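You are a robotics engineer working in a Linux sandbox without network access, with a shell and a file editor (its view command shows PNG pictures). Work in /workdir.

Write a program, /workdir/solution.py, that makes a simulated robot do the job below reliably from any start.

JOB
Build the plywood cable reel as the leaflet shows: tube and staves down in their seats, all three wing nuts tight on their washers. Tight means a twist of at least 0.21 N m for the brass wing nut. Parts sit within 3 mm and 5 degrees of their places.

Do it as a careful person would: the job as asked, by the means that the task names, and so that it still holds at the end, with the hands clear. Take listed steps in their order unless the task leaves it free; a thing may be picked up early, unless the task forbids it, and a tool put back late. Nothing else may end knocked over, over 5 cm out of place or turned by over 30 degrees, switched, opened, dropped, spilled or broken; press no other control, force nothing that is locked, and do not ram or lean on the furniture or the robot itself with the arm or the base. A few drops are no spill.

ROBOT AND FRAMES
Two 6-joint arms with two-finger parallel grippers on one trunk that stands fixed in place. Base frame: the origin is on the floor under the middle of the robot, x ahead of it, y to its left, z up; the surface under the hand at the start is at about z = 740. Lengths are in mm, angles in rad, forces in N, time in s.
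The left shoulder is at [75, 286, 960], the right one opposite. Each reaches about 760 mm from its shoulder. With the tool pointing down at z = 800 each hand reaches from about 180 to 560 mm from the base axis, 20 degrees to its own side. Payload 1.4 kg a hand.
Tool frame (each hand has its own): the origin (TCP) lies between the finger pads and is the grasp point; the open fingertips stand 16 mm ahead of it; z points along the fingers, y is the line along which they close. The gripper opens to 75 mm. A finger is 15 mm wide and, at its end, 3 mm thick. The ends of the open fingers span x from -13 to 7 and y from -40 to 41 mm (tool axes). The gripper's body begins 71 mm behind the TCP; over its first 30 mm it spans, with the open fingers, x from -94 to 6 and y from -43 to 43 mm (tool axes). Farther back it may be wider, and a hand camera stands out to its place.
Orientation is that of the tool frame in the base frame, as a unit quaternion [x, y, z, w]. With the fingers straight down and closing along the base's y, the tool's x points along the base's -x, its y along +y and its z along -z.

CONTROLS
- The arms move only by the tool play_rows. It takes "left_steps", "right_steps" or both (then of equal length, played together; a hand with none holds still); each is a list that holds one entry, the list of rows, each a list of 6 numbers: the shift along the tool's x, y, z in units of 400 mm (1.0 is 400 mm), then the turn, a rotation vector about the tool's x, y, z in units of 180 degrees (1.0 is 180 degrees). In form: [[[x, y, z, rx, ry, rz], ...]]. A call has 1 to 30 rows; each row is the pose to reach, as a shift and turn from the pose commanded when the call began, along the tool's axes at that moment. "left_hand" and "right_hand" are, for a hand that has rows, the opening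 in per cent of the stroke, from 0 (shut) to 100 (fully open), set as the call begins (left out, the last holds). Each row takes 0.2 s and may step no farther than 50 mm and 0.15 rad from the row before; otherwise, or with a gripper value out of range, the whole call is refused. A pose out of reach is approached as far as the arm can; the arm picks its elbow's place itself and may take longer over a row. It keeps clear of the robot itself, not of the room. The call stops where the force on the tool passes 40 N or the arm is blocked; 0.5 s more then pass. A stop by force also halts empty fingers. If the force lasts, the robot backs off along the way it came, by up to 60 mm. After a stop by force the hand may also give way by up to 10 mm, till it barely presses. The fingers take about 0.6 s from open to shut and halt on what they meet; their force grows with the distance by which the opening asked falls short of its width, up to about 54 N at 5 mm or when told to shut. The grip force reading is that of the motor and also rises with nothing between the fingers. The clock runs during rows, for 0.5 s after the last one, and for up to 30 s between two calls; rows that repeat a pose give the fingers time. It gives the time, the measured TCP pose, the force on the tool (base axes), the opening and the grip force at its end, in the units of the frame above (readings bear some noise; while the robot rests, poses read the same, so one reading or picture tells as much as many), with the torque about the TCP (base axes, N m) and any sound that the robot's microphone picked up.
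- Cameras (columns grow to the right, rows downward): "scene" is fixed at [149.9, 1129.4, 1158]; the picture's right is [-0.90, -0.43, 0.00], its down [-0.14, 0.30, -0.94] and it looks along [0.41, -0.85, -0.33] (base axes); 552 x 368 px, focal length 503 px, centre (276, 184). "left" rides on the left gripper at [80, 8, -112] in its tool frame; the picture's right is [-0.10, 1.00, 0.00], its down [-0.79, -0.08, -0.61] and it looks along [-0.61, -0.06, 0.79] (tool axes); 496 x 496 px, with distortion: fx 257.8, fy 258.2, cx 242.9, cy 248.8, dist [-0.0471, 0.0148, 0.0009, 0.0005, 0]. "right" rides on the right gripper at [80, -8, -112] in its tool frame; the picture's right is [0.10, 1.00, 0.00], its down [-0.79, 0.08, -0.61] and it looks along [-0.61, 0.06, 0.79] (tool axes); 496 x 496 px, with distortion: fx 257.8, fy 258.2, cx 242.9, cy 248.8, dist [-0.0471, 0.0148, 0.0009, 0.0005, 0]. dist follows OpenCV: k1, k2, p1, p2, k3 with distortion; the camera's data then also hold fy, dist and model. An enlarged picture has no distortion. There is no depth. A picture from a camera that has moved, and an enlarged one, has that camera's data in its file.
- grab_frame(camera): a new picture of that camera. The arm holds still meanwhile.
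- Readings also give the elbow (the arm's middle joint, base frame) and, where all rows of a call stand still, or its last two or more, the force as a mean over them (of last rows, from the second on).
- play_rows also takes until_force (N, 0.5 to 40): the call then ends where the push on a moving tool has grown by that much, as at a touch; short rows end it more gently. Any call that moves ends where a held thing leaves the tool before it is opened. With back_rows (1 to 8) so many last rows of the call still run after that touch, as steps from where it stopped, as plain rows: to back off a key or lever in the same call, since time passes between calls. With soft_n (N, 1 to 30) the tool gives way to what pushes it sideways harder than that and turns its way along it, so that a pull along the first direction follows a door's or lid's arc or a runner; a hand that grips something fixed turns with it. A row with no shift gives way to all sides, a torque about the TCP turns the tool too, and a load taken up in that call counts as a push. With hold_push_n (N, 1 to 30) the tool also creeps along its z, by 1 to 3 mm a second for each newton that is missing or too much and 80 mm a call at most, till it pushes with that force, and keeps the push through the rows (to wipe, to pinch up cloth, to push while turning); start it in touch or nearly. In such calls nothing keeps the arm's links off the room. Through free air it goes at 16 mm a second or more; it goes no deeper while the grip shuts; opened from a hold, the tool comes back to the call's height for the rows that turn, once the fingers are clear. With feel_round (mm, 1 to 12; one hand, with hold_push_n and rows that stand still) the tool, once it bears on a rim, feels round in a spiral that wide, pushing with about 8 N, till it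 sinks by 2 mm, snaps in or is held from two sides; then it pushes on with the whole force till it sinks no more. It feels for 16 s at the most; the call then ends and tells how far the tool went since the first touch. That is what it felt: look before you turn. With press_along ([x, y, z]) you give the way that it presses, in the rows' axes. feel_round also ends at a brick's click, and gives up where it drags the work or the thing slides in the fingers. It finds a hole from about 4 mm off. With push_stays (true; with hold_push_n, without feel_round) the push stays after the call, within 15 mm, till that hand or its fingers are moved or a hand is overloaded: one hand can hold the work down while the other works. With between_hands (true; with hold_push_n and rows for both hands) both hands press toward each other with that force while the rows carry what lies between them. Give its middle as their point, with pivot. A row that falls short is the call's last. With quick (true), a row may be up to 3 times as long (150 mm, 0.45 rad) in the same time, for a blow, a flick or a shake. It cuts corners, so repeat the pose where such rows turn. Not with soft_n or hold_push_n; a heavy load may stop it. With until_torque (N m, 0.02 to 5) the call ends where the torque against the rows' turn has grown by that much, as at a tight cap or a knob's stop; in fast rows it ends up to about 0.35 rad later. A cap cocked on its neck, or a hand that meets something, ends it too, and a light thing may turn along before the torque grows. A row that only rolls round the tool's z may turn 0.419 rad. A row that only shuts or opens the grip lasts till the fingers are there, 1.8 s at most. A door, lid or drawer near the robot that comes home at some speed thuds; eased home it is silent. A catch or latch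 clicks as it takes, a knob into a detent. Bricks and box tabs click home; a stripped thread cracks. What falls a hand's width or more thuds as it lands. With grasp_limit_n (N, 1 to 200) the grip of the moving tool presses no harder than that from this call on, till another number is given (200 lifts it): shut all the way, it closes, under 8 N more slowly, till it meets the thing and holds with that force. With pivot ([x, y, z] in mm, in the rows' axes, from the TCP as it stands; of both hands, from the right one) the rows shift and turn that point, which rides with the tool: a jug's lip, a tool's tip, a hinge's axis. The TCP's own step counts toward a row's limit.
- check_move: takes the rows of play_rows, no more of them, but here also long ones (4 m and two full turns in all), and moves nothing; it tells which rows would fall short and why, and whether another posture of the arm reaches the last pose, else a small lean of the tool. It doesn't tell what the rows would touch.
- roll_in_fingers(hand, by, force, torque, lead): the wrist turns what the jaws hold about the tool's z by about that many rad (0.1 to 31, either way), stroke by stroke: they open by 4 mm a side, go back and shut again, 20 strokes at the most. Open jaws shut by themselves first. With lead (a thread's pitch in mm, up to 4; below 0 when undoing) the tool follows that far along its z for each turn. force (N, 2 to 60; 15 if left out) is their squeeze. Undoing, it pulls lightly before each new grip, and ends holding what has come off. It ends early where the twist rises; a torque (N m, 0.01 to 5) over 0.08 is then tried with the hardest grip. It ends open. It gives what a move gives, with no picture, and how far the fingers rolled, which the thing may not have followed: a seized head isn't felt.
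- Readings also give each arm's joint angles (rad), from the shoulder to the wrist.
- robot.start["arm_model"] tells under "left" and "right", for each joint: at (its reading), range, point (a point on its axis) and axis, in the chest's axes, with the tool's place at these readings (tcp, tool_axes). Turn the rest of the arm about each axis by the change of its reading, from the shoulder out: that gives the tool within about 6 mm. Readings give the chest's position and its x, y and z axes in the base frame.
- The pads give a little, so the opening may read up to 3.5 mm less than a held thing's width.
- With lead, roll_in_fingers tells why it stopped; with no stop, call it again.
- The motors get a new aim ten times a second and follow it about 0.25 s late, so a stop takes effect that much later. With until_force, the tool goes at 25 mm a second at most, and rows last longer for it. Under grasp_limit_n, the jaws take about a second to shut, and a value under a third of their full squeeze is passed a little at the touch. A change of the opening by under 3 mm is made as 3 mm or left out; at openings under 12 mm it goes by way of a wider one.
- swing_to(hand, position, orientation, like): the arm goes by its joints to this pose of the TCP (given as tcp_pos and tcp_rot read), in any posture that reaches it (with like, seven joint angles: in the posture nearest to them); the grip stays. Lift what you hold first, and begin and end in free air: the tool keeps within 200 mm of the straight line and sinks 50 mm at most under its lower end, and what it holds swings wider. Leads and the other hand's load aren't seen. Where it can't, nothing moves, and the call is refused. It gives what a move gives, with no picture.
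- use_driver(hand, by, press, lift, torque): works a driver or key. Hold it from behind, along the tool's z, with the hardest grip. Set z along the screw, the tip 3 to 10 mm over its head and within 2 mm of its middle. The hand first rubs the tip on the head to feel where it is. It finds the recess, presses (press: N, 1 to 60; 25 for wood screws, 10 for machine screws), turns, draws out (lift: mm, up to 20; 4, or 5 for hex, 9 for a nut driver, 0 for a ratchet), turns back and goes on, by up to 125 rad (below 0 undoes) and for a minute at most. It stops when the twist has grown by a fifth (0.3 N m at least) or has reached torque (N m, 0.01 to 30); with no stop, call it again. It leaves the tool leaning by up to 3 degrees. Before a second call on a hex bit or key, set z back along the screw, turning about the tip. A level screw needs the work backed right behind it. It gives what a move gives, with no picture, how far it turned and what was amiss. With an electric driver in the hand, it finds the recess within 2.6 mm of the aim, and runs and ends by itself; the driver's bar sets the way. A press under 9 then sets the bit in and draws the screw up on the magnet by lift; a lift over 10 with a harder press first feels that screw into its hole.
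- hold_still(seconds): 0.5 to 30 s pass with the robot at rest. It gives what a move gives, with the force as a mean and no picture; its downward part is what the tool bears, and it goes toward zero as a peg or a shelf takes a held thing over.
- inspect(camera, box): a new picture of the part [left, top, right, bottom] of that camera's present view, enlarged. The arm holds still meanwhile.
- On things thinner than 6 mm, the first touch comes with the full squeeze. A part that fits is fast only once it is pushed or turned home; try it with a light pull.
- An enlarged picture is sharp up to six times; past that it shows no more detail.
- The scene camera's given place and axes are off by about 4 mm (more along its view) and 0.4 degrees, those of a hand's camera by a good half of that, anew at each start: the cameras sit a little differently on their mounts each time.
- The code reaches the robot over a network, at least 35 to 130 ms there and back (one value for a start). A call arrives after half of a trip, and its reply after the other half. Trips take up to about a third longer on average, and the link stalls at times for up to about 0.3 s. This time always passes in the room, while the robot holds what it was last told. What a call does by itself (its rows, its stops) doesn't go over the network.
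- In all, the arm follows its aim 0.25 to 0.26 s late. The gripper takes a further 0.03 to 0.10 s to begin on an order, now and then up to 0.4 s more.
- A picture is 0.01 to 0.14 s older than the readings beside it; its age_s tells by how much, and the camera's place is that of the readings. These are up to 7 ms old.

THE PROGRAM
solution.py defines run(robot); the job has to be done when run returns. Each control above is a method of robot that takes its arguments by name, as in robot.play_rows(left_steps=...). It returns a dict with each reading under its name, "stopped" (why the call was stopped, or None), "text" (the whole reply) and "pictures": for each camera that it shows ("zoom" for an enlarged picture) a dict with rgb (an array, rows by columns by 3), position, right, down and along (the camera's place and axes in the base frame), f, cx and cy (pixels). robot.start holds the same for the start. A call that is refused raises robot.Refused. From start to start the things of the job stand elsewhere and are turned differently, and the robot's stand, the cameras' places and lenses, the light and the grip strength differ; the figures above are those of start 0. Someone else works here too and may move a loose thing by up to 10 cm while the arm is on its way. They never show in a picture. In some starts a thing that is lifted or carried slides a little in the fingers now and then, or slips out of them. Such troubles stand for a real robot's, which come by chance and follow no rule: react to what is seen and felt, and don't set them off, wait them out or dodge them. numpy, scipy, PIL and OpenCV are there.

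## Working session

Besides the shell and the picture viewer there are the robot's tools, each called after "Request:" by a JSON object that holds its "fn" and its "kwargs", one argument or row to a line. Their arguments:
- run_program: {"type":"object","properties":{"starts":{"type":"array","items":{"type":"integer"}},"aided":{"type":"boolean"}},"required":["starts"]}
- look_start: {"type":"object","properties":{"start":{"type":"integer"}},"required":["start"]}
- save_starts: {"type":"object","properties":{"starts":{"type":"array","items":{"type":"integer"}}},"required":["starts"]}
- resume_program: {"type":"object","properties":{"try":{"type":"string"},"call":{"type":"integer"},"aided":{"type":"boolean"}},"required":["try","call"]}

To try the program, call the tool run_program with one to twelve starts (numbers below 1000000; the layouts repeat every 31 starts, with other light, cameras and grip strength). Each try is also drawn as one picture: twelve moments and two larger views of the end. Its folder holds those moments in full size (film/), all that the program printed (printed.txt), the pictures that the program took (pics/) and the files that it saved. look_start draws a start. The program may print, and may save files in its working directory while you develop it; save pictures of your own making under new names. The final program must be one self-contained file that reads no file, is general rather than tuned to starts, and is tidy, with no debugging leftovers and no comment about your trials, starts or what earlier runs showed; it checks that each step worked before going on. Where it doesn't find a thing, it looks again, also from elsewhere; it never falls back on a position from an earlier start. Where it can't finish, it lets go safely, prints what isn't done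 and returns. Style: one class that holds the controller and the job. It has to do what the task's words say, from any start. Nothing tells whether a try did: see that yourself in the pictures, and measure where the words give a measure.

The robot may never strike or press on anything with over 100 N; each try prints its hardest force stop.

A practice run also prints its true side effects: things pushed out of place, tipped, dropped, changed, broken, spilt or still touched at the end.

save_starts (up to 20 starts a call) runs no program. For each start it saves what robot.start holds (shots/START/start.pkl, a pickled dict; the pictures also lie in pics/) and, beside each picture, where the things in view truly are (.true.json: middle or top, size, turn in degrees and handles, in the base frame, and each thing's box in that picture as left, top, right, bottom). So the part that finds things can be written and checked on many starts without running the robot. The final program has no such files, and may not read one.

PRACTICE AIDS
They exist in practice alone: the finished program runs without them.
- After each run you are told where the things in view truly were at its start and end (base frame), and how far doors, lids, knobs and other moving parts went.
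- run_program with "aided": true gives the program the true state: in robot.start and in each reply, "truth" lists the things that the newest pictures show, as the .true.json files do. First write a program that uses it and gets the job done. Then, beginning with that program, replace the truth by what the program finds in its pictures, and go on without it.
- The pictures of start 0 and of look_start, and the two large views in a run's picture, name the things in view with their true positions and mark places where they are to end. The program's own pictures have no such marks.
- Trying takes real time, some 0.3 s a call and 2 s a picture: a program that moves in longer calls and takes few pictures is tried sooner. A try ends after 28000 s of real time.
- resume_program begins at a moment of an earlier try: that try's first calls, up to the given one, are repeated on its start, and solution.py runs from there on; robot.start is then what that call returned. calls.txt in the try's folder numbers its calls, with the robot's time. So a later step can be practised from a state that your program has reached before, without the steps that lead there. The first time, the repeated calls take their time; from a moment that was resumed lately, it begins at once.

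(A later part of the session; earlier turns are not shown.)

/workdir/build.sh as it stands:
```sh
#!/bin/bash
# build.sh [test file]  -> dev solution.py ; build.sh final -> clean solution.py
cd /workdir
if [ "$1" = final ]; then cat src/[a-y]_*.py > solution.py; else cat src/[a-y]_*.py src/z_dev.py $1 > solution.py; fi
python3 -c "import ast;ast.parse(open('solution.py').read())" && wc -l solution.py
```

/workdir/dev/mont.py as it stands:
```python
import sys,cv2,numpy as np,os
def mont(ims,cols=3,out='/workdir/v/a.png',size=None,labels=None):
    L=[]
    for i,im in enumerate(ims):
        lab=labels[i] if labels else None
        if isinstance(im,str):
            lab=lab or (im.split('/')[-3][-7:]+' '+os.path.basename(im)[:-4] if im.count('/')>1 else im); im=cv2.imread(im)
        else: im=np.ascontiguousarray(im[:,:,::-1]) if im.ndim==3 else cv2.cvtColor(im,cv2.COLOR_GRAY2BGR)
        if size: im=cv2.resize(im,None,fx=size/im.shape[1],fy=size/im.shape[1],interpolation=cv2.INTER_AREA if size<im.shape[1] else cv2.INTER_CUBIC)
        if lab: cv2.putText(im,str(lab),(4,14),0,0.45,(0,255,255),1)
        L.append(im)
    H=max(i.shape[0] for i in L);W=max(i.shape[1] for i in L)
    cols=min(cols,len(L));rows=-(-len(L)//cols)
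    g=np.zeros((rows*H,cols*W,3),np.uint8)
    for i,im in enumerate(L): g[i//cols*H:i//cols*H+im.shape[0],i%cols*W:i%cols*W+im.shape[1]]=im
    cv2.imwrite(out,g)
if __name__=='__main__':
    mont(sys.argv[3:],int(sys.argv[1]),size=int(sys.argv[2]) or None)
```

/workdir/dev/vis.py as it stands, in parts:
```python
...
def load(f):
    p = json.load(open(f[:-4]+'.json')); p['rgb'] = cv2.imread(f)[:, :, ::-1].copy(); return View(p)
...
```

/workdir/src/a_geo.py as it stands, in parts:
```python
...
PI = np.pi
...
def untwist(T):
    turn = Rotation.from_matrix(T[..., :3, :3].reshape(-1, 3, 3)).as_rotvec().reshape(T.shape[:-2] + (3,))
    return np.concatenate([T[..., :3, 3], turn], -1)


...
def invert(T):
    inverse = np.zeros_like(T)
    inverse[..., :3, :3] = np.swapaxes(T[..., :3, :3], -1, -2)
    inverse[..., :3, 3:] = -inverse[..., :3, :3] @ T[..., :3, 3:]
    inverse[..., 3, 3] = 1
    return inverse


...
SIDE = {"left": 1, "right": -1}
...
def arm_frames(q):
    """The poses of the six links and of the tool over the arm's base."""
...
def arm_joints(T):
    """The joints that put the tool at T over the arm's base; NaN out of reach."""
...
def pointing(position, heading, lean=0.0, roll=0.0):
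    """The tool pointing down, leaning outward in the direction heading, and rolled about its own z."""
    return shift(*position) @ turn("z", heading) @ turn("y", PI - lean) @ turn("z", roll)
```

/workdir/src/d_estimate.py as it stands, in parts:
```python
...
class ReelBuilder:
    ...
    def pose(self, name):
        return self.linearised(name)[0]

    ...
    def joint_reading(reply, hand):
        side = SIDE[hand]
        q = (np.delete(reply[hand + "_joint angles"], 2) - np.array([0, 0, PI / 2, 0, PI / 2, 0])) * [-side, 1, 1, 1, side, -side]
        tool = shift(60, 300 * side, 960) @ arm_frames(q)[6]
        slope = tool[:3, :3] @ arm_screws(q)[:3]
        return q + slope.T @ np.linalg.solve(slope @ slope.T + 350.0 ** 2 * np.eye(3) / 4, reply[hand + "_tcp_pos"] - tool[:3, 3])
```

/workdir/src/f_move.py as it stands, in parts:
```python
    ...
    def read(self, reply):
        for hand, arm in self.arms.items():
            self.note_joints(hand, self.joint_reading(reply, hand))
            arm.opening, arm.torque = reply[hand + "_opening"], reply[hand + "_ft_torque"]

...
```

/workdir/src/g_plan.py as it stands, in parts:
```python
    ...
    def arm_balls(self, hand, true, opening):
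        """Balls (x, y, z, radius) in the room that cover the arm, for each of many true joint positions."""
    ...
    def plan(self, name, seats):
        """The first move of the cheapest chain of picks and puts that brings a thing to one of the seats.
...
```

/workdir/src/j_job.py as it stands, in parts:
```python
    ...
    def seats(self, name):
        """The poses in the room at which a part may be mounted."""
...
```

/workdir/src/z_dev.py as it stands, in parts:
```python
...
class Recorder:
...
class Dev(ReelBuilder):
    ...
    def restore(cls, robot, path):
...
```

```bash
cd /workdir; cat dev/p6.py; cat > dev/q3.py <<'E'
exec(open('/workdir/dev/replay.py').read())
run='/workdir/runs/023_start6'
d=pickle.load(open(run+'/log.pkl','rb')); n0=d['n0']
class R: n=0;t=0
b=Dev.restore(R(),run+'/snap_0393.pkl')
print(b.pose('nut 2').round(2))
for n in (396,397):
    r=d['log'][n-n0-1][2]; q=b.joint_reading(r,'left')
    base=b.nodes['left base'].pose; b.nodes['left base'].pose=b.arms['left'].base
    B=b.arm_balls('left',q[None],47)[0]; b.nodes['left base'].pose=base
    i=np.argsort(B[:,0]-B[:,3]); print(q,[(k-len(B),B[k].round().tolist()) for k in i[:14]])
import cProfile,pstats
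for k in range(3):
    t=time.time()
    try: b.plan('nut 2',b.seats('nut 2'))
    except Trouble as e: print(e,time.time()-t)
b.things['nut 2'].failed=[4]
cProfile.run("b.plan('nut 2',b.seats('nut 2'))",'/tmp/p'); pstats.Stats('/tmp/p').sort_stats('cumtime').print_stats(14)
E
python3 dev/q3.py 2>&1 | cut -c1-900 | grep -v '^$'
```

```text
exec(open('/workdir/dev/replay.py').read())
class R: n=0; t=0
def mount(b,name):
    b.anchor(name,None,b.seats(name)[0],np.ones(6)); b.reparent(name,'reel'); b.things[name].seat=b.nodes[name].pose
b=Dev.restore(R(),glob.glob('/workdir/snaps/10/*.pkl')[0]); place,blk=b.choose_station(); b.nodes['reel'].pose[:2,3]=place
for n in ['tube','stave 0','stave 1','stave 2']: mount(b,n)
G=np.array([g.pose for g in b.shapes['top'].grasps]); print(b.pose('top'), b.arms['left'].errors[0])
print('get',b.move_cost('left','top',b.pose('top'),G,32,False)); print('own',b.own_cost('top',G,32))
print('reach',b.reach_cost('left',b.pose('top')@G))
for S in b.seats('top'): print('put',b.move_cost('left','top',S,G,32,True))
for n in ['top','hub','washer 0','washer 1','washer 2']: mount(b,n)
G=np.array([g.pose for g in b.shapes['nut'].grasps[:2]])
S=b.seats('nut 0')
for k in range(3):
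    print('rod',k,norm(S[24*k,:2,3]-[60,300]))
    print(np.array([b.move_cost('left','nut 0',s,G[:1],31.5,True)[0] for s in S[24*k:24*k+24]]))
    print(joint_slack(b.solve('left',shift(z=24)@S[24*k:24*k+24]@G[0])))
    q=b.solve('left',shift(z=2)@S[24*k:24*k+24]@G[0]); ok=joint_slack(q)>0
    print(b.gaps('left',q[ok],31.5,['nut 0']).min(1),b.others(None))
[[   0.35   -0.42   -0.84  227.5 ]
 [  -0.17   -0.91    0.39 -133.4 ]
 [  -0.92    0.     -0.39  749.86]
 [   0.      0.      0.      1.  ]]
[-1.16  1.03 -0.42  0.93 -0.03 -0.77] [(np.int64(-14), [89.0, 235.0, 991.0, 48.0]), (np.int64(-13), [113.0, 180.0, 1027.0, 48.0]), (np.int64(-12), [137.0, 125.0, 1064.0, 48.0]), (np.int64(-11), [159.0, 75.0, 1097.0, 48.0]), (np.int64(-15), [140.0, -90.0, 884.0, 16.0]), (np.int64(-10), [187.0, 11.0, 1109.0, 42.0]), (np.int64(-16), [166.0, -100.0, 883.0, 9.0]), (np.int64(-9), [204.0, -26.0, 1081.0, 42.0]), (np.int64(-17), [183.0, -107.0, 883.0, 9.0]), (np.int64(-8), [220.0, -64.0, 1052.0, 42.0]), (np.int64(-18), [199.0, -114.0, 883.0, 9.0]), (np.int64(-23), [206.0, -162.0, 846.0, 14.0]), (np.int64(-59), [205.0, -167.0, 823.0, 13.0]), (np.int64(-49), [205.0, -166.0, 834.0, 13.0])]
[-1.15  1.04 -0.41  0.93 -0.03 -0.78] [(np.int64(-14), [89.0, 235.0, 991.0, 48.0]), (np.int64(-13), [113.0, 179.0, 1026.0, 48.0]), (np.int64(-12), [138.0, 124.0, 1062.0, 48.0]), (np.int64(-11), [160.0, 74.0, 1095.0, 48.0]), (np.int64(-15), [140.0, -88.0, 879.0, 16.0]), (np.int64(-10), [188.0, 10.0, 1106.0, 42.0]), (np.int64(-16), [166.0, -99.0, 878.0, 9.0]), (np.int64(-9), [205.0, -27.0, 1076.0, 42.0]), (np.int64(-17), [183.0, -105.0, 878.0, 9.0]), (np.int64(-8), [221.0, -64.0, 1047.0, 42.0]), (np.int64(-18), [199.0, -112.0, 878.0, 9.0]), (np.int64(-23), [206.0, -160.0, 840.0, 14.0]), (np.int64(-59), [205.0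, -164.0, 817.0, 13.0]), (np.int64(-49), [205.0, -164.0, 828.0, 13.0])]
[393 0s] plan nut 2 l4/40 r2/21 l1/5 11s
[393 0s] plan nut 2 l4/40 r2/21 l1/5 9s
[393 0s] plan nut 2 l4/41 r2/21 l1/5 11s
[393 0s] plan nut 2 l4/44 r2/21 l1/5 24s
Tue Dec 29 02:27:33 2026    /tmp/p
         24481863 function calls (22207566 primitive calls) in 23.916 seconds
   Ordered by: cumulative time
   List reduced from 206 to 14 due to restriction <14>
   ncalls  tottime  percall  cumtime  percall filename:lineno(function)
        1    0.000    0.000   23.916   23.916 {built-in method builtins.exec}
        1    0.000    0.000   23.916   23.916 <string>:1(<module>)
        1    0.000    0.000   23.914   23.914 /tmp/all_1201.py:2184(plan)
        1    1.829    1.829   23.913   23.913 /tmp/all_1201.py:1557(plan)
     1454    0.081    0.000   19.569    0.013 /tmp/all_1201.py:1589(check)
     2145    0.028    0.000   19.448    0.009 /tmp/all_1201.py:1628(move_cost)
     2169    0.071    0.000   18.580    0.009 /tmp/all_1201.py:1507(path_cost)
     2090    0.733    0.000   14.041    0.007 /tmp/all_1201.py:1424(gaps)
    35540    0.024    0.000    6.146    0.000 /tmp/all_1201.py:795(pose)
102431/35540    0.432    0.000    6.122    0.000 /tmp/all_1201.py:777(linearised)
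     8597    0.031    0.000    4.978    0.001 /tmp/all_1201.py:767(true_joints)
    66891    0.304    0.000    4.936    0.000 /tmp/all_1201.py:73(adjoint)
     8597    0.089    0.000    4.915    0.001 /tmp/all_1201.py:762(error_terms)
     8597    0.362    0.000    4.460    0.001 /tmp/all_1201.py:168(weight_torques)
```

```bash
cd /workdir; cat > dev/t_body.py <<'E'
import re
def run(robot):
    b = Dev(Recorder(robot))
    first = True
    for hand, ys in (('left', (-200, -130, -60, 0, 60, 130, 200, 480, 600)), ('right', (-130, 0, 130))):
        arm = b.arms[hand]; now = arm.base @ arm_frames(arm.command)[6]
        for z in (760, 830, 920):
            out = []
            for y in ys:
                for heading, lean in ((0, 0.0), (-SIDE[hand] * PI / 2 * (1 if abs(y) < 400 else -1), 0.0)):
                    xs = np.arange(265, 90, -6.0)
                    tools = np.array([pointing((x, y, z), heading, lean) for x in xs])
                    rows = untwist(invert(now) @ tools) / [400, 400, 400, PI, PI, PI]
                    r = robot.check_move(**{hand + '_steps': [rows.tolist()]})
                    m = re.findall(r'row (\d+): ([^;)]*)', r['text'])
                    if first: print(r['text'][:600]); first = False
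                    if not m: out.append('%d:-' % y); continue
                    i = int(m[0][0]) - 1; q = arm_joints(invert(arm.base) @ tools[i])
                    if 'body' not in m[0][1] or not np.isfinite(q).all(): out.append('%d:(%s@%d)' % (y, m[0][1][:14], xs[i])); continue
                    B = b.arm_balls(hand, q[None], 75)[0][:-9 - 5]; k = (B[:, 0] - B[:, 3]).argmin()
                    out.append('%d:x%d[%d,%d,%d]' % (y, xs[i], B[k, 0] - B[k, 3], B[k, 1], B[k, 2]))
            print(hand, z, ' '.join(out))
E
./build.sh dev/t_body.py
```

```text
2237 solution.py
```

Request:
{"fn": "run_program", "kwargs": {
  "starts": [6],
  "aided": true
}}

```text
start 6: the program ran to its end; ended at 7 s after 72 calls; force stops 0; side effects: none; picture: runs/024_start6/film.png
truly, at the start (base frame, mm): bottom flange with tie rods middle [430.0, 224.0, 820.0], turned -87.0 degrees; arbor tube middle [607.0, 238.0, 808.0], turned -102.0 degrees; drum stave middle [293.0, -270.0, 803.0], turned -143.0 degrees; drum stave middle [386.0, -182.0, 803.0], turned 0.0 degrees; drum stave middle [564.0, -226.0, 803.0], turned 102.0 degrees; top flange middle [437.0, 551.0, 768.0], turned 79.0 degrees; hub plate middle [517.0, 5.0, 748.0], turned 178.0 degrees; wide washer middle [391.0, 12.0, 757.0], turned -94.0 degrees; wide washer middle [389.0, -32.0, 757.0], turned -94.0 degrees; wide washer middle [386.0, -76.0, 757.0], turned -94.0 degrees; brass wing nut middle [246.0, 22.0, 745.0], turned 11.0 degrees; brass wing nut middle [572.0, -122.0, 745.0], turned -46.0 degrees; brass wing nut middle [223.0, -126.0, 745.0], turned -115.0 degrees; hardware board middle [354.0, -30.0, 748.0], turned -94.0 degrees; flange rest middle [457.0, 496.0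, 752.0], turned -79.0 degrees
truly, at the end (base frame, mm): bottom flange with tie rods middle [430.0, 224.0, 820.0], turned -87.0 degrees; arbor tube middle [607.0, 238.0, 808.0], turned -102.0 degrees; drum stave middle [293.0, -270.0, 803.0], turned -143.0 degrees; drum stave middle [386.0, -182.0, 803.0], turned 0.0 degrees; drum stave middle [564.0, -226.0, 803.0], turned 102.0 degrees; top flange middle [437.0, 551.0, 768.0], turned 79.0 degrees; hub plate middle [517.0, 5.0, 748.0], turned 178.0 degrees; wide washer middle [391.0, 12.0, 757.0], turned -94.0 degrees; wide washer middle [389.0, -32.0, 757.0], turned -94.0 degrees; wide washer middle [386.0, -76.0, 757.0], turned -94.0 degrees; brass wing nut middle [246.0, 22.0, 745.0], turned 11.0 degrees; brass wing nut middle [572.0, -122.0, 745.0], turned -46.0 degrees; brass wing nut middle [223.0, -126.0, 745.0], turned -115.0 degrees; hardware board middle [354.0, -30.0, 748.0], turned -94.0 degrees; flange rest middle [457.0, 496.0, 752.0], turned -79.0 degrees
left hand would fall short: row 1, 2, 3, 4, 5, 6, 7, 8, 9, 10, 11, 12, 13, 14, 15, 16, 17, 18, 19, 20, 21, 22, 23, 24, 25, 26, 27, 28, 29, 30 (row 1: the arm would meet the other arm; short by 232.0 mm and 0.0 rad; no clear posture reaches the last pose from here)
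left 760 -200:(the arm would @265) -200:(the arm would @265) -130:(the arm would @265) -130:(the arm would @265) -60:(the arm would @265) -60:(the arm would @265) 0:x163[65,8,877] 0:(the arm would @265) 60:x163[65,68,878] 60:x223[159,52,816] 130:x163[65,137,878] 130:x223[159,123,816] 200:x187[88,208,878] 200:x223[159,193,816] 480:x163[65,488,878] 480:x109[45,486,816] 600:- 600:-
left 830 -200:(the arm would @265) -200:(the arm would @265) -130:(the arm would @265) -130:(the arm would @265) -60:(the arm would @265) -60:(the arm would @265) 0:(the arm would @265) 0:(the arm would @265) 60:x163[65,67,948] 60:(the arm would @253) 130:x163[65,138,948] 130:x211[147,123,886] 200:x163[65,207,948] 200:x211[147,193,886] 480:x163[64,487,948] 480:- 600:- 600:-
left 920 -200:(the arm would @265) -200:(the arm would @265) -130:(the arm would @265) -130:(the arm would @265) -60:(the arm would @265) -60:(the arm would @265) 0:(the arm would @265) 0:(the arm would @265) 60:- 60:(the arm would @265) 130:- 130:- 200:x115[16,208,1038] 200:x97[33,192,976] 480:- 480:- 600:- 600:-
right 760 -130:x163[65,-137,878] -130:x223[159,-123,816] 0:x163[65,-8,877] 0:x223[159,6,816] 130:(the arm would @265) 130:(the arm would @265)
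right 830 -130:x163[65,-138,948] -130:x211[147,-123,886] 0:x163[65,-7,948] 0:x211[147,7,886] 130:(the arm would @265) 130:(the arm would @265)
right 920 -130:- -130:- 0:- 0:- 130:(the arm would @265) 130:(the arm would @265)
```

```bash
cd /workdir; ls; wc -l src/*; cat build.sh
```

```text
bak
build.sh
dev
kin0.py
pics
runs
shots
snaps
solution.py
src
start0
v
   185 src/a_geo.py
   276 src/b_shapes.py
   189 src/c_vision.py
   201 src/d_estimate.py
   340 src/e_look.py
   221 src/f_move.py
   238 src/g_plan.py
   255 src/h_handle.py
   102 src/i_nuts.py
   120 src/j_job.py
    88 src/z_dev.py
  2215 total
#!/bin/bash
# build.sh [test file]  -> dev solution.py ; build.sh final -> clean solution.py
cd /workdir
if [ "$1" = final ]; then cat src/[a-y]_*.py > solution.py; else cat src/[a-y]_*.py src/z_dev.py $1 > solution.py; fi
python3 -c "import ast;ast.parse(open('solution.py').read())" && wc -l solution.py
```

```bash
cd /workdir; cat src/a_geo.py src/b_shapes.py
```

```text
"""Builds the plywood cable reel: tube, staves, top flange, hub plate, washers and wing nuts.

Lengths are in mm and angles in rad. A pose is a 4 x 4 matrix, a twist is a shift followed by a rotation vector.
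"""
from functools import lru_cache
from itertools import product
from types import SimpleNamespace

import cv2
import numpy as np
from scipy import ndimage
from scipy.sparse.csgraph import dijkstra
from scipy.spatial import ConvexHull
from scipy.spatial.transform import Rotation

PI = np.pi
EYE = np.eye(4)
UP = np.array([0.0, 0.0, 1.0])
THIRDS = np.arange(3) * 2 * PI / 3
TABLE = 740.0


# ---------------------------------------------------------------- rigid motions

def twist(x):
    """The pose, or array of poses, of one twist or an array of twists."""
    x = np.asarray(x, float)
    T = np.zeros(x.shape[:-1] + (4, 4))
    T[..., :3, :3] = Rotation.from_rotvec(x[..., 3:].reshape(-1, 3)).as_matrix().reshape(x.shape[:-1] + (3, 3))
    T[..., :3, 3] = x[..., :3]
    T[..., 3, 3] = 1
    return T


def untwist(T):
    turn = Rotation.from_matrix(T[..., :3, :3].reshape(-1, 3, 3)).as_rotvec().reshape(T.shape[:-2] + (3,))
    return np.concatenate([T[..., :3, 3], turn], -1)


def shift(x=0.0, y=0.0, z=0.0):
    T = np.tile(EYE, np.broadcast(x, y, z).shape + (1, 1))
    T[..., 0, 3], T[..., 1, 3], T[..., 2, 3] = x, y, z
    return T


def turn(axis, angle):
    """Rotation about the axis "x", "y" or "z"."""
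    i, j = {"x": (1, 2), "y": (2, 0), "z": (0, 1)}[axis]
    T = np.tile(EYE, np.shape(angle) + (1, 1))
    T[..., i, i] = T[..., j, j] = np.cos(angle)
    T[..., j, i] = np.sin(angle)
    T[..., i, j] = -T[..., j, i]
    return T


def invert(T):
    inverse = np.zeros_like(T)
    inverse[..., :3, :3] = np.swapaxes(T[..., :3, :3], -1, -2)
    inverse[..., :3, 3:] = -inverse[..., :3, :3] @ T[..., :3, 3:]
    inverse[..., 3, 3] = 1
    return inverse


def carry(T, points):
    """The points (n x 3) as seen from outside the pose or poses T."""
    return points @ np.swapaxes(T[..., :3, :3], -1, -2) + T[..., None, :3, 3]


def spot(T, point):
    return T[..., :3, :3] @ point + T[..., :3, 3]


def adjoint(T):
    R = T[:3, :3]
    return np.block([[R, np.cross(np.eye(3), T[:3, 3]) @ R], [np.zeros((3, 3)), R]])


def norm(v):
    return np.linalg.norm(v, axis=-1)


def unit(v):
    return v / (norm(v)[..., None] + 1e-12)


def dot(a, b):
    return (a * b).sum(-1)


def polar(radius, angle, z=0.0):
    return np.stack(np.broadcast_arrays(radius * np.cos(angle), radius * np.sin(angle), z), -1)


def segment_distance(points, start, end):
    share = np.clip(dot(points - start, end - start) / (dot(end - start, end - start) + 1e-9), 0, 1)
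    return norm(points - start - share[..., None] * (end - start))


def wrap(angle, period=2 * PI):
    return (angle + period / 2) % period - period / 2


# ---------------------------------------------------------------- the arm
# Joints: base yaw, shoulder, elbow, wrist pitch, wrist yaw, roll; signed so that both arms share one model.

SIDE = {"left": 1, "right": -1}
LOWEST = np.array([-2.0, -1.536, -1.12, -1.536, -1.536, -2.059])
HIGHEST = np.array([2.0, 2.059, 1.483, 1.536, 1.536, 2.059])
STIFFNESS = np.array([80.0, 80.0, 80.0, 10.0, 10.0, 10.0])
JOINT_AXES = "zyyyzx"
LINKS = [shift(), shift(20), shift(0, 0, 264), shift(245, 0, 60), shift(74), shift()]
FLANGE_TO_TOOL = shift(166.3, 0, -44) @ turn("y", PI / 2)
LINK_MASSES = [0.15, 1.3, 1.0, 0.45, 0.4, 0.6]
LINK_CENTRES = np.array([[0, 0, -10], [0, 0, 132], [125, 0, 53], [55, 0, 16], [1, 0, 0], [71, 0, -4.0]])


def arm_frames(q):
    """The poses of the six links and of the tool over the arm's base."""
    frames, T = [], EYE
    for i in range(6):
        T = T @ LINKS[i] @ turn(JOINT_AXES[i], q[..., i])
        frames.append(T)
    return frames + [T @ FLANGE_TO_TOOL]


def arm_screws(q):
    """The twist of the tool, in its own axes, for a unit turn of each joint (6 x 6)."""
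    frames = arm_frames(q)
    seen = invert(frames[6]) @ np.array(frames[:6])
    axes = np.array([T[:3, "xyz".index(a)] for T, a in zip(seen, JOINT_AXES)])
    return np.vstack([np.cross(seen[:, :3, 3], axes).T, axes.T])


def arm_joints(T):
    """The joints that put the tool at T over the arm's base; NaN out of reach."""
    wrist = T[..., :3, 3] - 166.3 * T[..., :3, 2] - 44 * T[..., :3, 0]
    base = np.arctan2(wrist[..., 1], wrist[..., 0])
    T = turn("z", -base) @ T
    yaw = np.arcsin(np.clip(T[..., 1, 2], -1, 1))
    pitch = wrap(np.arctan2(-T[..., 2, 2], T[..., 0, 2]) - PI / 3) + PI / 3
    out = np.hypot(wrist[..., 0], wrist[..., 1]) - 20 - 74 * np.cos(pitch)
    height = wrist[..., 2] + 74 * np.sin(pitch)
    span = np.hypot(out, height)
    cosine = (264 ** 2 + span ** 2 - 245 ** 2 - 60 ** 2) / (2 * 264 * span)
    shoulder = np.arctan2(out, height) - np.arccos(np.where(np.abs(cosine) < 1, cosine, np.nan))
    forearm = np.arctan2(264 * np.cos(shoulder) - height, out - 264 * np.sin(shoulder)) + np.arctan2(60, 245)
    T = turn("z", -yaw) @ turn("y", -pitch) @ T
    roll = np.arctan2(T[..., 1, 0], -T[..., 2, 0])
    return np.stack([base, shoulder, wrap(forearm - shoulder), wrap(pitch - forearm), yaw, roll], -1)


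def subdivided(start, end, pace):
    """The fewest even rows from one set of joints to another that keep within pace times a row's limits."""
    for count in range(1, 200):
        rows = np.linspace(start, end, count + 1)
        tools = arm_frames(rows)[6]
        steps = untwist(invert(tools[:-1]) @ tools[1:])
        if max(norm(steps[:, :3]).max() / 48, norm(steps[:, 3:]).max() / 0.146) < pace:
            break
    return rows[1:]


def joint_slack(q):
    """How far the nearest joint is from its end; negative out of reach."""
    return np.nan_to_num(np.minimum(q - LOWEST, HIGHEST - q).min(-1), nan=-1.0)


def weight_torques(q, mass=0.0, centre=np.zeros(3)):
    """The joint torques (N m) that the arm's own weight exerts, and those of a mass at a point of the tool."""
    frames = arm_frames(q)
    places = [spot(T, c) for T, c in zip(frames, LINK_CENTRES)]
    load = spot(frames[6], centre)
    own, carried = [], []
    for i, name in enumerate(JOINT_AXES):
        origin, lever = frames[i][..., :3, 3], np.cross(frames[i][..., :3, "xyz".index(name)], UP) * 9.81e-3
        own.append(sum(m * dot(p - origin, lever) for m, p in zip(LINK_MASSES[i:], places[i:])))
        carried.append(mass * dot(load - origin, lever))
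    return np.stack(own, -1), np.stack(carried, -1)


def pointing(position, heading, lean=0.0, roll=0.0):
    """The tool pointing down, leaning outward in the direction heading, and rolled about its own z."""
    return shift(*position) @ turn("z", heading) @ turn("y", PI - lean) @ turn("z", roll)


# ---------------------------------------------------------------- solids
# A solid has a signed distance, convex parts that cover it, and edge samples: rows of place, tangent and the normals of the two faces.
# A shape's edges have a fifth row, with the widths of those faces.

def ring(inner, outer, low, high, at=(0, 0, 0), heading=0.0, half=PI, cut=None):
    """An upright disc, ring or sector of a ring; with cut, a "blind" or "through" one taken out of what came before it."""
    frame = shift(*at) @ turn("z", heading)
    bottom, top = low - 30 * (cut == "through"), high + 30 * bool(cut)

    def distance(p):
        x, y = p[..., 0] - at[0], p[..., 1] - at[1]
        radius = np.hypot(x, y)
        side = np.maximum(radius - outer, inner - radius) if inner else radius - outer
        if half < PI:
            along, across = x * frame[0, 0] + y * frame[1, 0], np.abs(y * frame[0, 0] - x * frame[1, 0])
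            side = np.maximum(side, across * np.cos(half) - along * np.sin(half))
        end = np.maximum(bottom - p[..., 2], p[..., 2] - top)
        return np.minimum(np.maximum(side, end), 0) + np.hypot(np.maximum(side, 0), np.maximum(end, 0))

    def edges(step):
        rows, outward = [], -1 if cut else 1
        for radius, sign in ((outer, outward), (inner, -outward))[:2 if inner else 1]:
            count = max(16, int(2 * half * radius / step))
            for angle in half * ((2 * np.arange(count) + 1) / count - 1):
                out, along = polar(1, angle), polar(1, angle + PI / 2)
                rows += [(radius * out + z * UP, along, sign * out, cap * UP) for z, cap in ((low, -1), (high, 1))]
        if not cut:
            count = max(12, int(2 * half * outer / 5))
            for angle in half * ((2 * np.arange(count) + 1) / count - 1):
                rows += line(polar(outer, angle, low), polar(outer, angle, high),
                             polar(1, angle - half / count), polar(1, angle + half / count), 1.5 * step)
        for end in (-1, 1) if half < PI and not cut else ():
            face, out = polar(1, end * (half + PI / 2)), polar(1, end * half)
            for radius, sign in ((outer, 1), (inner, -1)):
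                rows += line(radius * out + low * UP, radius * out + high * UP, face, sign * out, step)
            for z, cap in ((low, -1), (high, 1)):
                rows += line(inner * out + z * UP, outer * out + z * UP, face, cap * UP, min(step, 2.5))
        rows = np.array(rows) @ frame[:3, :3].T
        rows[:, 0] += at
        return rows

    count = 4 if half < PI else 1
    parts = [polar(np.array([inner, outer])[:, None, None], heading + np.linspace(-half, half, 25)[i:i + 24 // count + 1, None],
                   np.array([low, high])).reshape(-1, 3) + at for i in range(0, 24, 24 // count)]
    return SimpleNamespace(distance=distance, edges=edges, cut=cut, parts=parts)


def block(corners):
    """The convex hull of the corners."""
    corners = np.array(corners, float)
    hull = ConvexHull(corners)
    planes = np.unique(hull.equations.round(5), axis=0)

    def edges(step):
        rows = []
        for i, (simplex, neighbours) in enumerate(zip(hull.simplices, hull.neighbors)):
            for k, j in enumerate(neighbours):
                a, b = hull.equations[[i, j], :3]
                if i < j and a @ b < 0.999:
                    rows += line(*corners[np.delete(simplex, k)], a, b, step)
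        return np.array(rows)

    return SimpleNamespace(distance=lambda p: (p @ planes[:, :3].T + planes[:, 3]).max(-1), edges=edges, cut=None,
                           parts=[corners])


def box(xs, ys, zs):
    return block([(x, y, z) for x in xs for y in ys for z in zs])


def line(start, end, normal_a, normal_b, step):
    count = max(1, round(norm(end - start) / step))
    return [(start + (end - start) * (i + 0.5) / count, unit(end - start), normal_a, normal_b) for i in range(count)]


def make_shape(solids, step, grasps, **traits):
    """Joins solids into the model of a thing, with its true edges and some points inside it."""
    def distance(p):
        result = solids[0].distance(p)
        for solid in solids[1:]:
            result = np.maximum(result, -solid.distance(p)) if solid.cut else np.minimum(result, solid.distance(p))
        return result

    edges = np.vstack([solid.edges(step) for solid in solids])
    place, _, a, b = edges.transpose(1, 0, 2)
    edges = edges[(distance(place + 0.5 * a) > 0.2) & (distance(place + 0.5 * b) > 0.2)
                  & (distance(place - 0.5 * (a + b)) < 0)]
    place, _, a, b = edges.transpose(1, 0, 2)
    depths = np.arange(0.5, 30, 0.5)[:, None, None]
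    widths = [np.cumprod(distance(place - 0.3 * own - depths * other) < 0, 0).sum(0) * 0.5 for own, other in ((a, b), (b, a))]
    edges = np.concatenate([edges, np.c_[widths[0], widths[1], np.zeros(len(edges))][:, None]], 1)
    low, high = place.min(0), place.max(0)
    samples = np.random.default_rng(0).uniform(low - 16, high + 16, (60000, 3))
    depth = distance(samples)
    inside, around = samples[depth < 0], samples[(depth > 7) & (depth < 16)]
    centre = inside.mean(0)
    return SimpleNamespace(distance=distance, edges=edges, low=low, high=high, inside=inside[:60], around=around[:200],
                           parts=[part for solid in solids if not solid.cut for part in solid.parts],
                           centre=centre, radius=norm(place - centre).max(), outline=thin(place, 1.5 * step),
                           grasps=grasps, **traits)


def thin(points, spacing):
    return points[np.unique(np.floor(points / spacing), axis=0, return_index=True)[1]]


# ---------------------------------------------------------------- the parts

PLY = 12.0
GROOVE = 6.0
ROD_TOP = 147.0
HUB_PLATE = 2.0
BOARD = 8.0
RIB = 8.0
FINGERTIP = 16.0
HEADINGS = np.arange(24) * PI / 12
# At this lean the wrist's middle stands right over the grasp, so it keeps its place while a nut is turned.
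NUT_LEAN = 0.26
ROD_PLACES = polar(48.0, THIRDS + PI / 3)
WOOD, BLUE, BRASS, STEEL, BARE = range(5)
TINTS = np.array([[1, 0, -0.5], [-1, 0, 1], [0.5, 0.5, -0.8], [0.2, 0.2, 0.6]])


def pinch(point, heading, lean, width, spare, cost=0.0, by_tips=False, floor=False, rest=EYE, final=True):
    """A grasp in a thing's frame, given for one of its rests. The point is the TCP, or by_tips the fingertips.

    With floor the fingertips stand on a surface there. Without a width, the thing turns as it likes in the jaws. The jaws
    come wider by spare; where that is negative, they hold by spreading in a hole.
    """
    pose = pointing(point, heading, lean)
    if by_tips or floor:
        x = 5 * np.sin(1.6 * lean)
        pose = shift(z=6 * abs(np.sin(lean)) - x * np.sin(lean)) @ pose @ shift(-x, 0, -FINGERTIP)
    return SimpleNamespace(pose=invert(rest) @ pose, up=rest[2, :3], width=width, opening=(width or 0) + spare, cost=cost,
                           shut=75 * (spare < 0), floor=floor, final=final)


def drive_holes():
    return [ring(0, 12.65, -PLY, 0, at, cut="through") for at in polar(105.0, THIRDS)]


def reel_shape():
    """The bottom flange with its rods; the origin is the middle of its upper face."""
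    solids = [ring(0, 134, -PLY, 0), *drive_holes(), ring(62.85, 75.05, -GROOVE, 0, cut="blind"),
              ring(0, 17.2, -GROOVE, 0, cut="blind"), ring(0, 13.3, -PLY, -GROOVE, cut="through")]
    solids += [ring(0, 2.8, 0, ROD_TOP - 22, at) for at in ROD_PLACES]
    grasps = [pinch(rod + 75 * UP, heading, lean, 5.6, 24) for rod in ROD_PLACES for heading in HEADINGS
              for lean in (0.6, 0.8, 1.0)]
    return make_shape(solids, 6.0, grasps, colour=WOOD, period=2 * PI / 3, mass=0.55, rests=[shift(z=PLY)])


def rod_shape():
    """The threaded end of a rod; the origin is its tip."""
    solids = [block([*polar(3.0, HEADINGS, -22.0), *polar(3.0, HEADINGS, -1.2), *polar(1.85, HEADINGS)])]
    return make_shape(solids, 1.2, [], colour=STEEL, period=0, mass=0.0, rests=[])


def top_shape():
    solids = [ring(0, 134, -PLY, 0), *drive_holes(), ring(0, 16.45, -PLY, 0, cut="through")]
    solids += [ring(0, 3.6, -PLY, 0, at, cut="through") for at in ROD_PLACES]
    grasps = [pinch(polar(7.8 * lean - 4.4, heading, -10.0), heading, lean, 18.5, -14, 4 * abs(lean - 0.35), by_tips=True)
              for heading in HEADINGS for lean in (0.2, 0.35, 0.5, 0.65, 0.8)]
    return make_shape(solids, 6.0, grasps, colour=WOOD, period=2 * PI / 3, mass=0.45, rests=[shift(z=37), shift(z=PLY)])


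def stave_shape():
    """The origin is on the drum's axis, at the stave's foot."""
    grasps = [pinch(polar(68.5, angle, 115 + 3 * max(lean, 0)), angle + side * PI / 2, lean, 11.5, 18, abs(lean - 0.2))
              for angle in np.linspace(-0.8, 0.8, 9) for side in (-1, 1) for lean in np.arange(-0.5, 1.1, 0.25)]
    grasps += [pinch(polar(68.7, -0.9 * side, 113), side * (PI / 2 - 0.85), lean, 11, 18, 1.0)
               for side in (-1, 1) for lean in (0.75, 1.0, 1.2, 1.4, 1.57)]
    return make_shape([ring(64, 74, 0, 126, half=np.radians(57.8))], 5.0, grasps, colour=WOOD, period=2 * PI, mass=0.1,
                      rests=[EYE])


def tube_shape():
    grasps = [pinch(120 * UP, heading, lean, 32, 20, abs(lean - 0.2)) for heading in HEADINGS
              for lean in (-0.5, -0.25, 0, 0.25, 0.5, 0.75, 1.0, 1.2, 1.4, 1.57)]
    return make_shape([ring(12.6, 16, 0, 136)], 4.0, grasps, colour=STEEL, period=0, mass=0.06, rests=[EYE])


def hub_shape():
    solids = [ring(0, 62, 0, HUB_PLATE), ring(0, 17, HUB_PLATE, 16), ring(0, 13.3, 0, 16, cut="through")]
    solids += [ring(0, 3.5, 0, HUB_PLATE, at, cut="through") for at in ROD_PLACES]
    grasps = [pinch(HUB_PLATE * UP, heading, lean, 34, 16, abs(lean - 0.2), floor=True) for heading in HEADINGS
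              for lean in (-0.4, -0.2, 0, 0.2, 0.4, 0.6, 0.75, 0.85)]
    return make_shape(solids, 4.0, grasps, colour=BLUE, period=2 * PI / 3, mass=0.1, rests=[EYE])


def washer_shape():
    grasps = [pinch(-RIB * UP, heading, lean, 22, 14, 2 * abs(lean - 0.25), floor=True) for heading in HEADINGS
              for lean in (-0.2, 0, 0.2, 0.4, 0.6, 0.75)]
    grasps += [pinch(0 * UP, heading, 0.0, 22, 14, 8.0, floor=True) for heading in HEADINGS]
    return make_shape([ring(3.3, 11.5, 0, 2)], 1.8, grasps, colour=STEEL, period=0, mass=0.006, rests=[EYE])


def nut_shape():
    """The origin is the middle of the bearing face; the wings reach along y."""
    wing = [(6.8, 1.7), (13, 4.9), (16.5, 13.9), (14, 18), (9, 17), (4.9, 8.2)]
    solids = [block([*polar(7, HEADINGS), *polar(5.9, HEADINGS, 8)]), ring(0, 3.3, 0, 8, cut="through")]
    solids += [block([(x, side * y, z) for y, z in wing for x in (-1.5, 1.5)]) for side in (-1, 1)]
    shape = make_shape(solids, 1.3, [], colour=BRASS, period=2 * PI, mass=0.012)
    shape.rests = [resting(shape, turn("y", np.radians(tilt))) for tilt in (113, 0, 161)]
    shape.grasps = [pinch(0 * UP, heading, NUT_LEAN, 13.5, 18, floor=True) for heading in (PI / 2, -PI / 2)]
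    for rest in shape.rests:
        tips = spot(rest, 14 * UP) * [1, 1, 0]
        shape.grasps += [pinch(tips, heading, lean, 33, 14, 1.0, floor=True, rest=rest, final=False)
                         for heading in (0, PI) for lean in (0, 0.12) if rest is not shape.rests[1]]
        shape.grasps += [pinch(0 * UP, heading, lean, None, 50, 12.0, floor=True, rest=rest, final=False)
                         for heading in HEADINGS for lean in (0.3, 0.55, 0.8)]
    return shape


def board_shape():
    return make_shape([box((-65, 65), (-65, 65), (0, BOARD))], 6.0, [], colour=None, period=2 * PI, mass=0.2, rests=[EYE])


def ribs_shape():
    """The three ribs on the board that bear the washers, with a margin."""
    solids = [box((16, 54), (y - 6, y + 6), (0, BOARD + RIB - 0.5)) for y in (-44, 0, 44)]
    return make_shape(solids, 6.0, [], colour=None, period=2 * PI, mass=0.0, rests=[EYE])


def resting(shape, attitude):
    """The attitude, shifted so that the shape lies on z = 0 with its centre over the origin."""
    centre = spot(attitude, shape.centre)
    return shift(-centre[0], -centre[1], -carry(attitude, shape.edges[:, 0])[:, 2].min()) @ attitude


def standing(shape, pose, rest, floor):
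    """The pose nearest to the given one in which the shape lies in this rest on a level floor."""
    R = pose[:3, :3] @ rest[:3, :3].T
    yaw = np.arctan2(R[1, 0] - R[0, 1], R[0, 0] + R[1, 1])
    return shift(*spot(pose, shape.centre)[:2], floor) @ turn("z", yaw) @ shift(*-spot(rest, shape.centre)[:2]) @ rest


def kind_of(name):
    return name.split()[0]


# ---------------------------------------------------------------- the gripper

FINGER_SECTIONS = [(16, -5.6, 3), (5, -16, 5), (-11, -31, 8.5), (-25, -44, 14), (-38, -58, 19), (-51, -94, 26),
                   (-71, -94, 26)]
ARM_BALLS = [(1, (0, 0, z), 48) for z in (60, 130, 200, 264)] + [(2, (x, 0, 50), 42) for x in (50, 100, 150, 200, 245)]
ARM_BALLS += [(3, (30, 0, 10), 40), (3, (74, 0, 42), 36), (4, (0, 0, 0), 38), (5, (40, 0, 0), 36), (5, (72, 0, 0), 42)]


def gripper_pieces(opening):
    """The corners of the convex pieces of the gripper, in the tool's frame."""
    pieces = []
    for side in (-1, 1):
        rims = [[(x, side * (opening / 2 + y), z) for x in (6, back) for y in (0, thickness)]
                for z, back, thickness in FINGER_SECTIONS]
        pieces += [np.array(a + b) for a, b in zip(rims, rims[1:])]
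    for xs, ys, zs in (((-94, 6), (-44, 44), (-86, -71)), ((-73, -15), (-29, 29), (-170, -86))):
        pieces.append(np.array([(x, y, z) for x in xs for y in ys for z in zs], float))
    return pieces


@lru_cache(maxsize=None)
def gripper_balls(hand, opening):
    """Balls (x, y, z, radius) that cover the gripper and its camera; they are small near the fingertips."""
    balls = []
    depths, backs, thicknesses = np.array(FINGER_SECTIONS)[::-1].T
    for z in (16, 12, 7, 1, -6, -14, -23, -33, -44, -56, -67):
        back, thickness = np.interp(z, depths, backs), np.interp(z, depths, thicknesses)
        radius = thickness / 2
        count = int((6 - back - thickness) / max(4.0, 0.8 * thickness)) + 2
        for x in np.linspace(6 - radius, back + radius, count):
            balls += [(x, side * (opening / 2 + radius), min(z, FINGERTIP - radius), radius) for side in (-1, 1)]
    balls += [(x, y, -79, 14) for x in np.linspace(-82, -6, 5) for y in (-33, -11, 11, 33)]
    balls += [(x, 8 * SIDE[hand], -118, 9) for x in (0, 18, 36, 54)] + [(82, 8 * SIDE[hand], -118, 16)]
    return np.array(balls)
```

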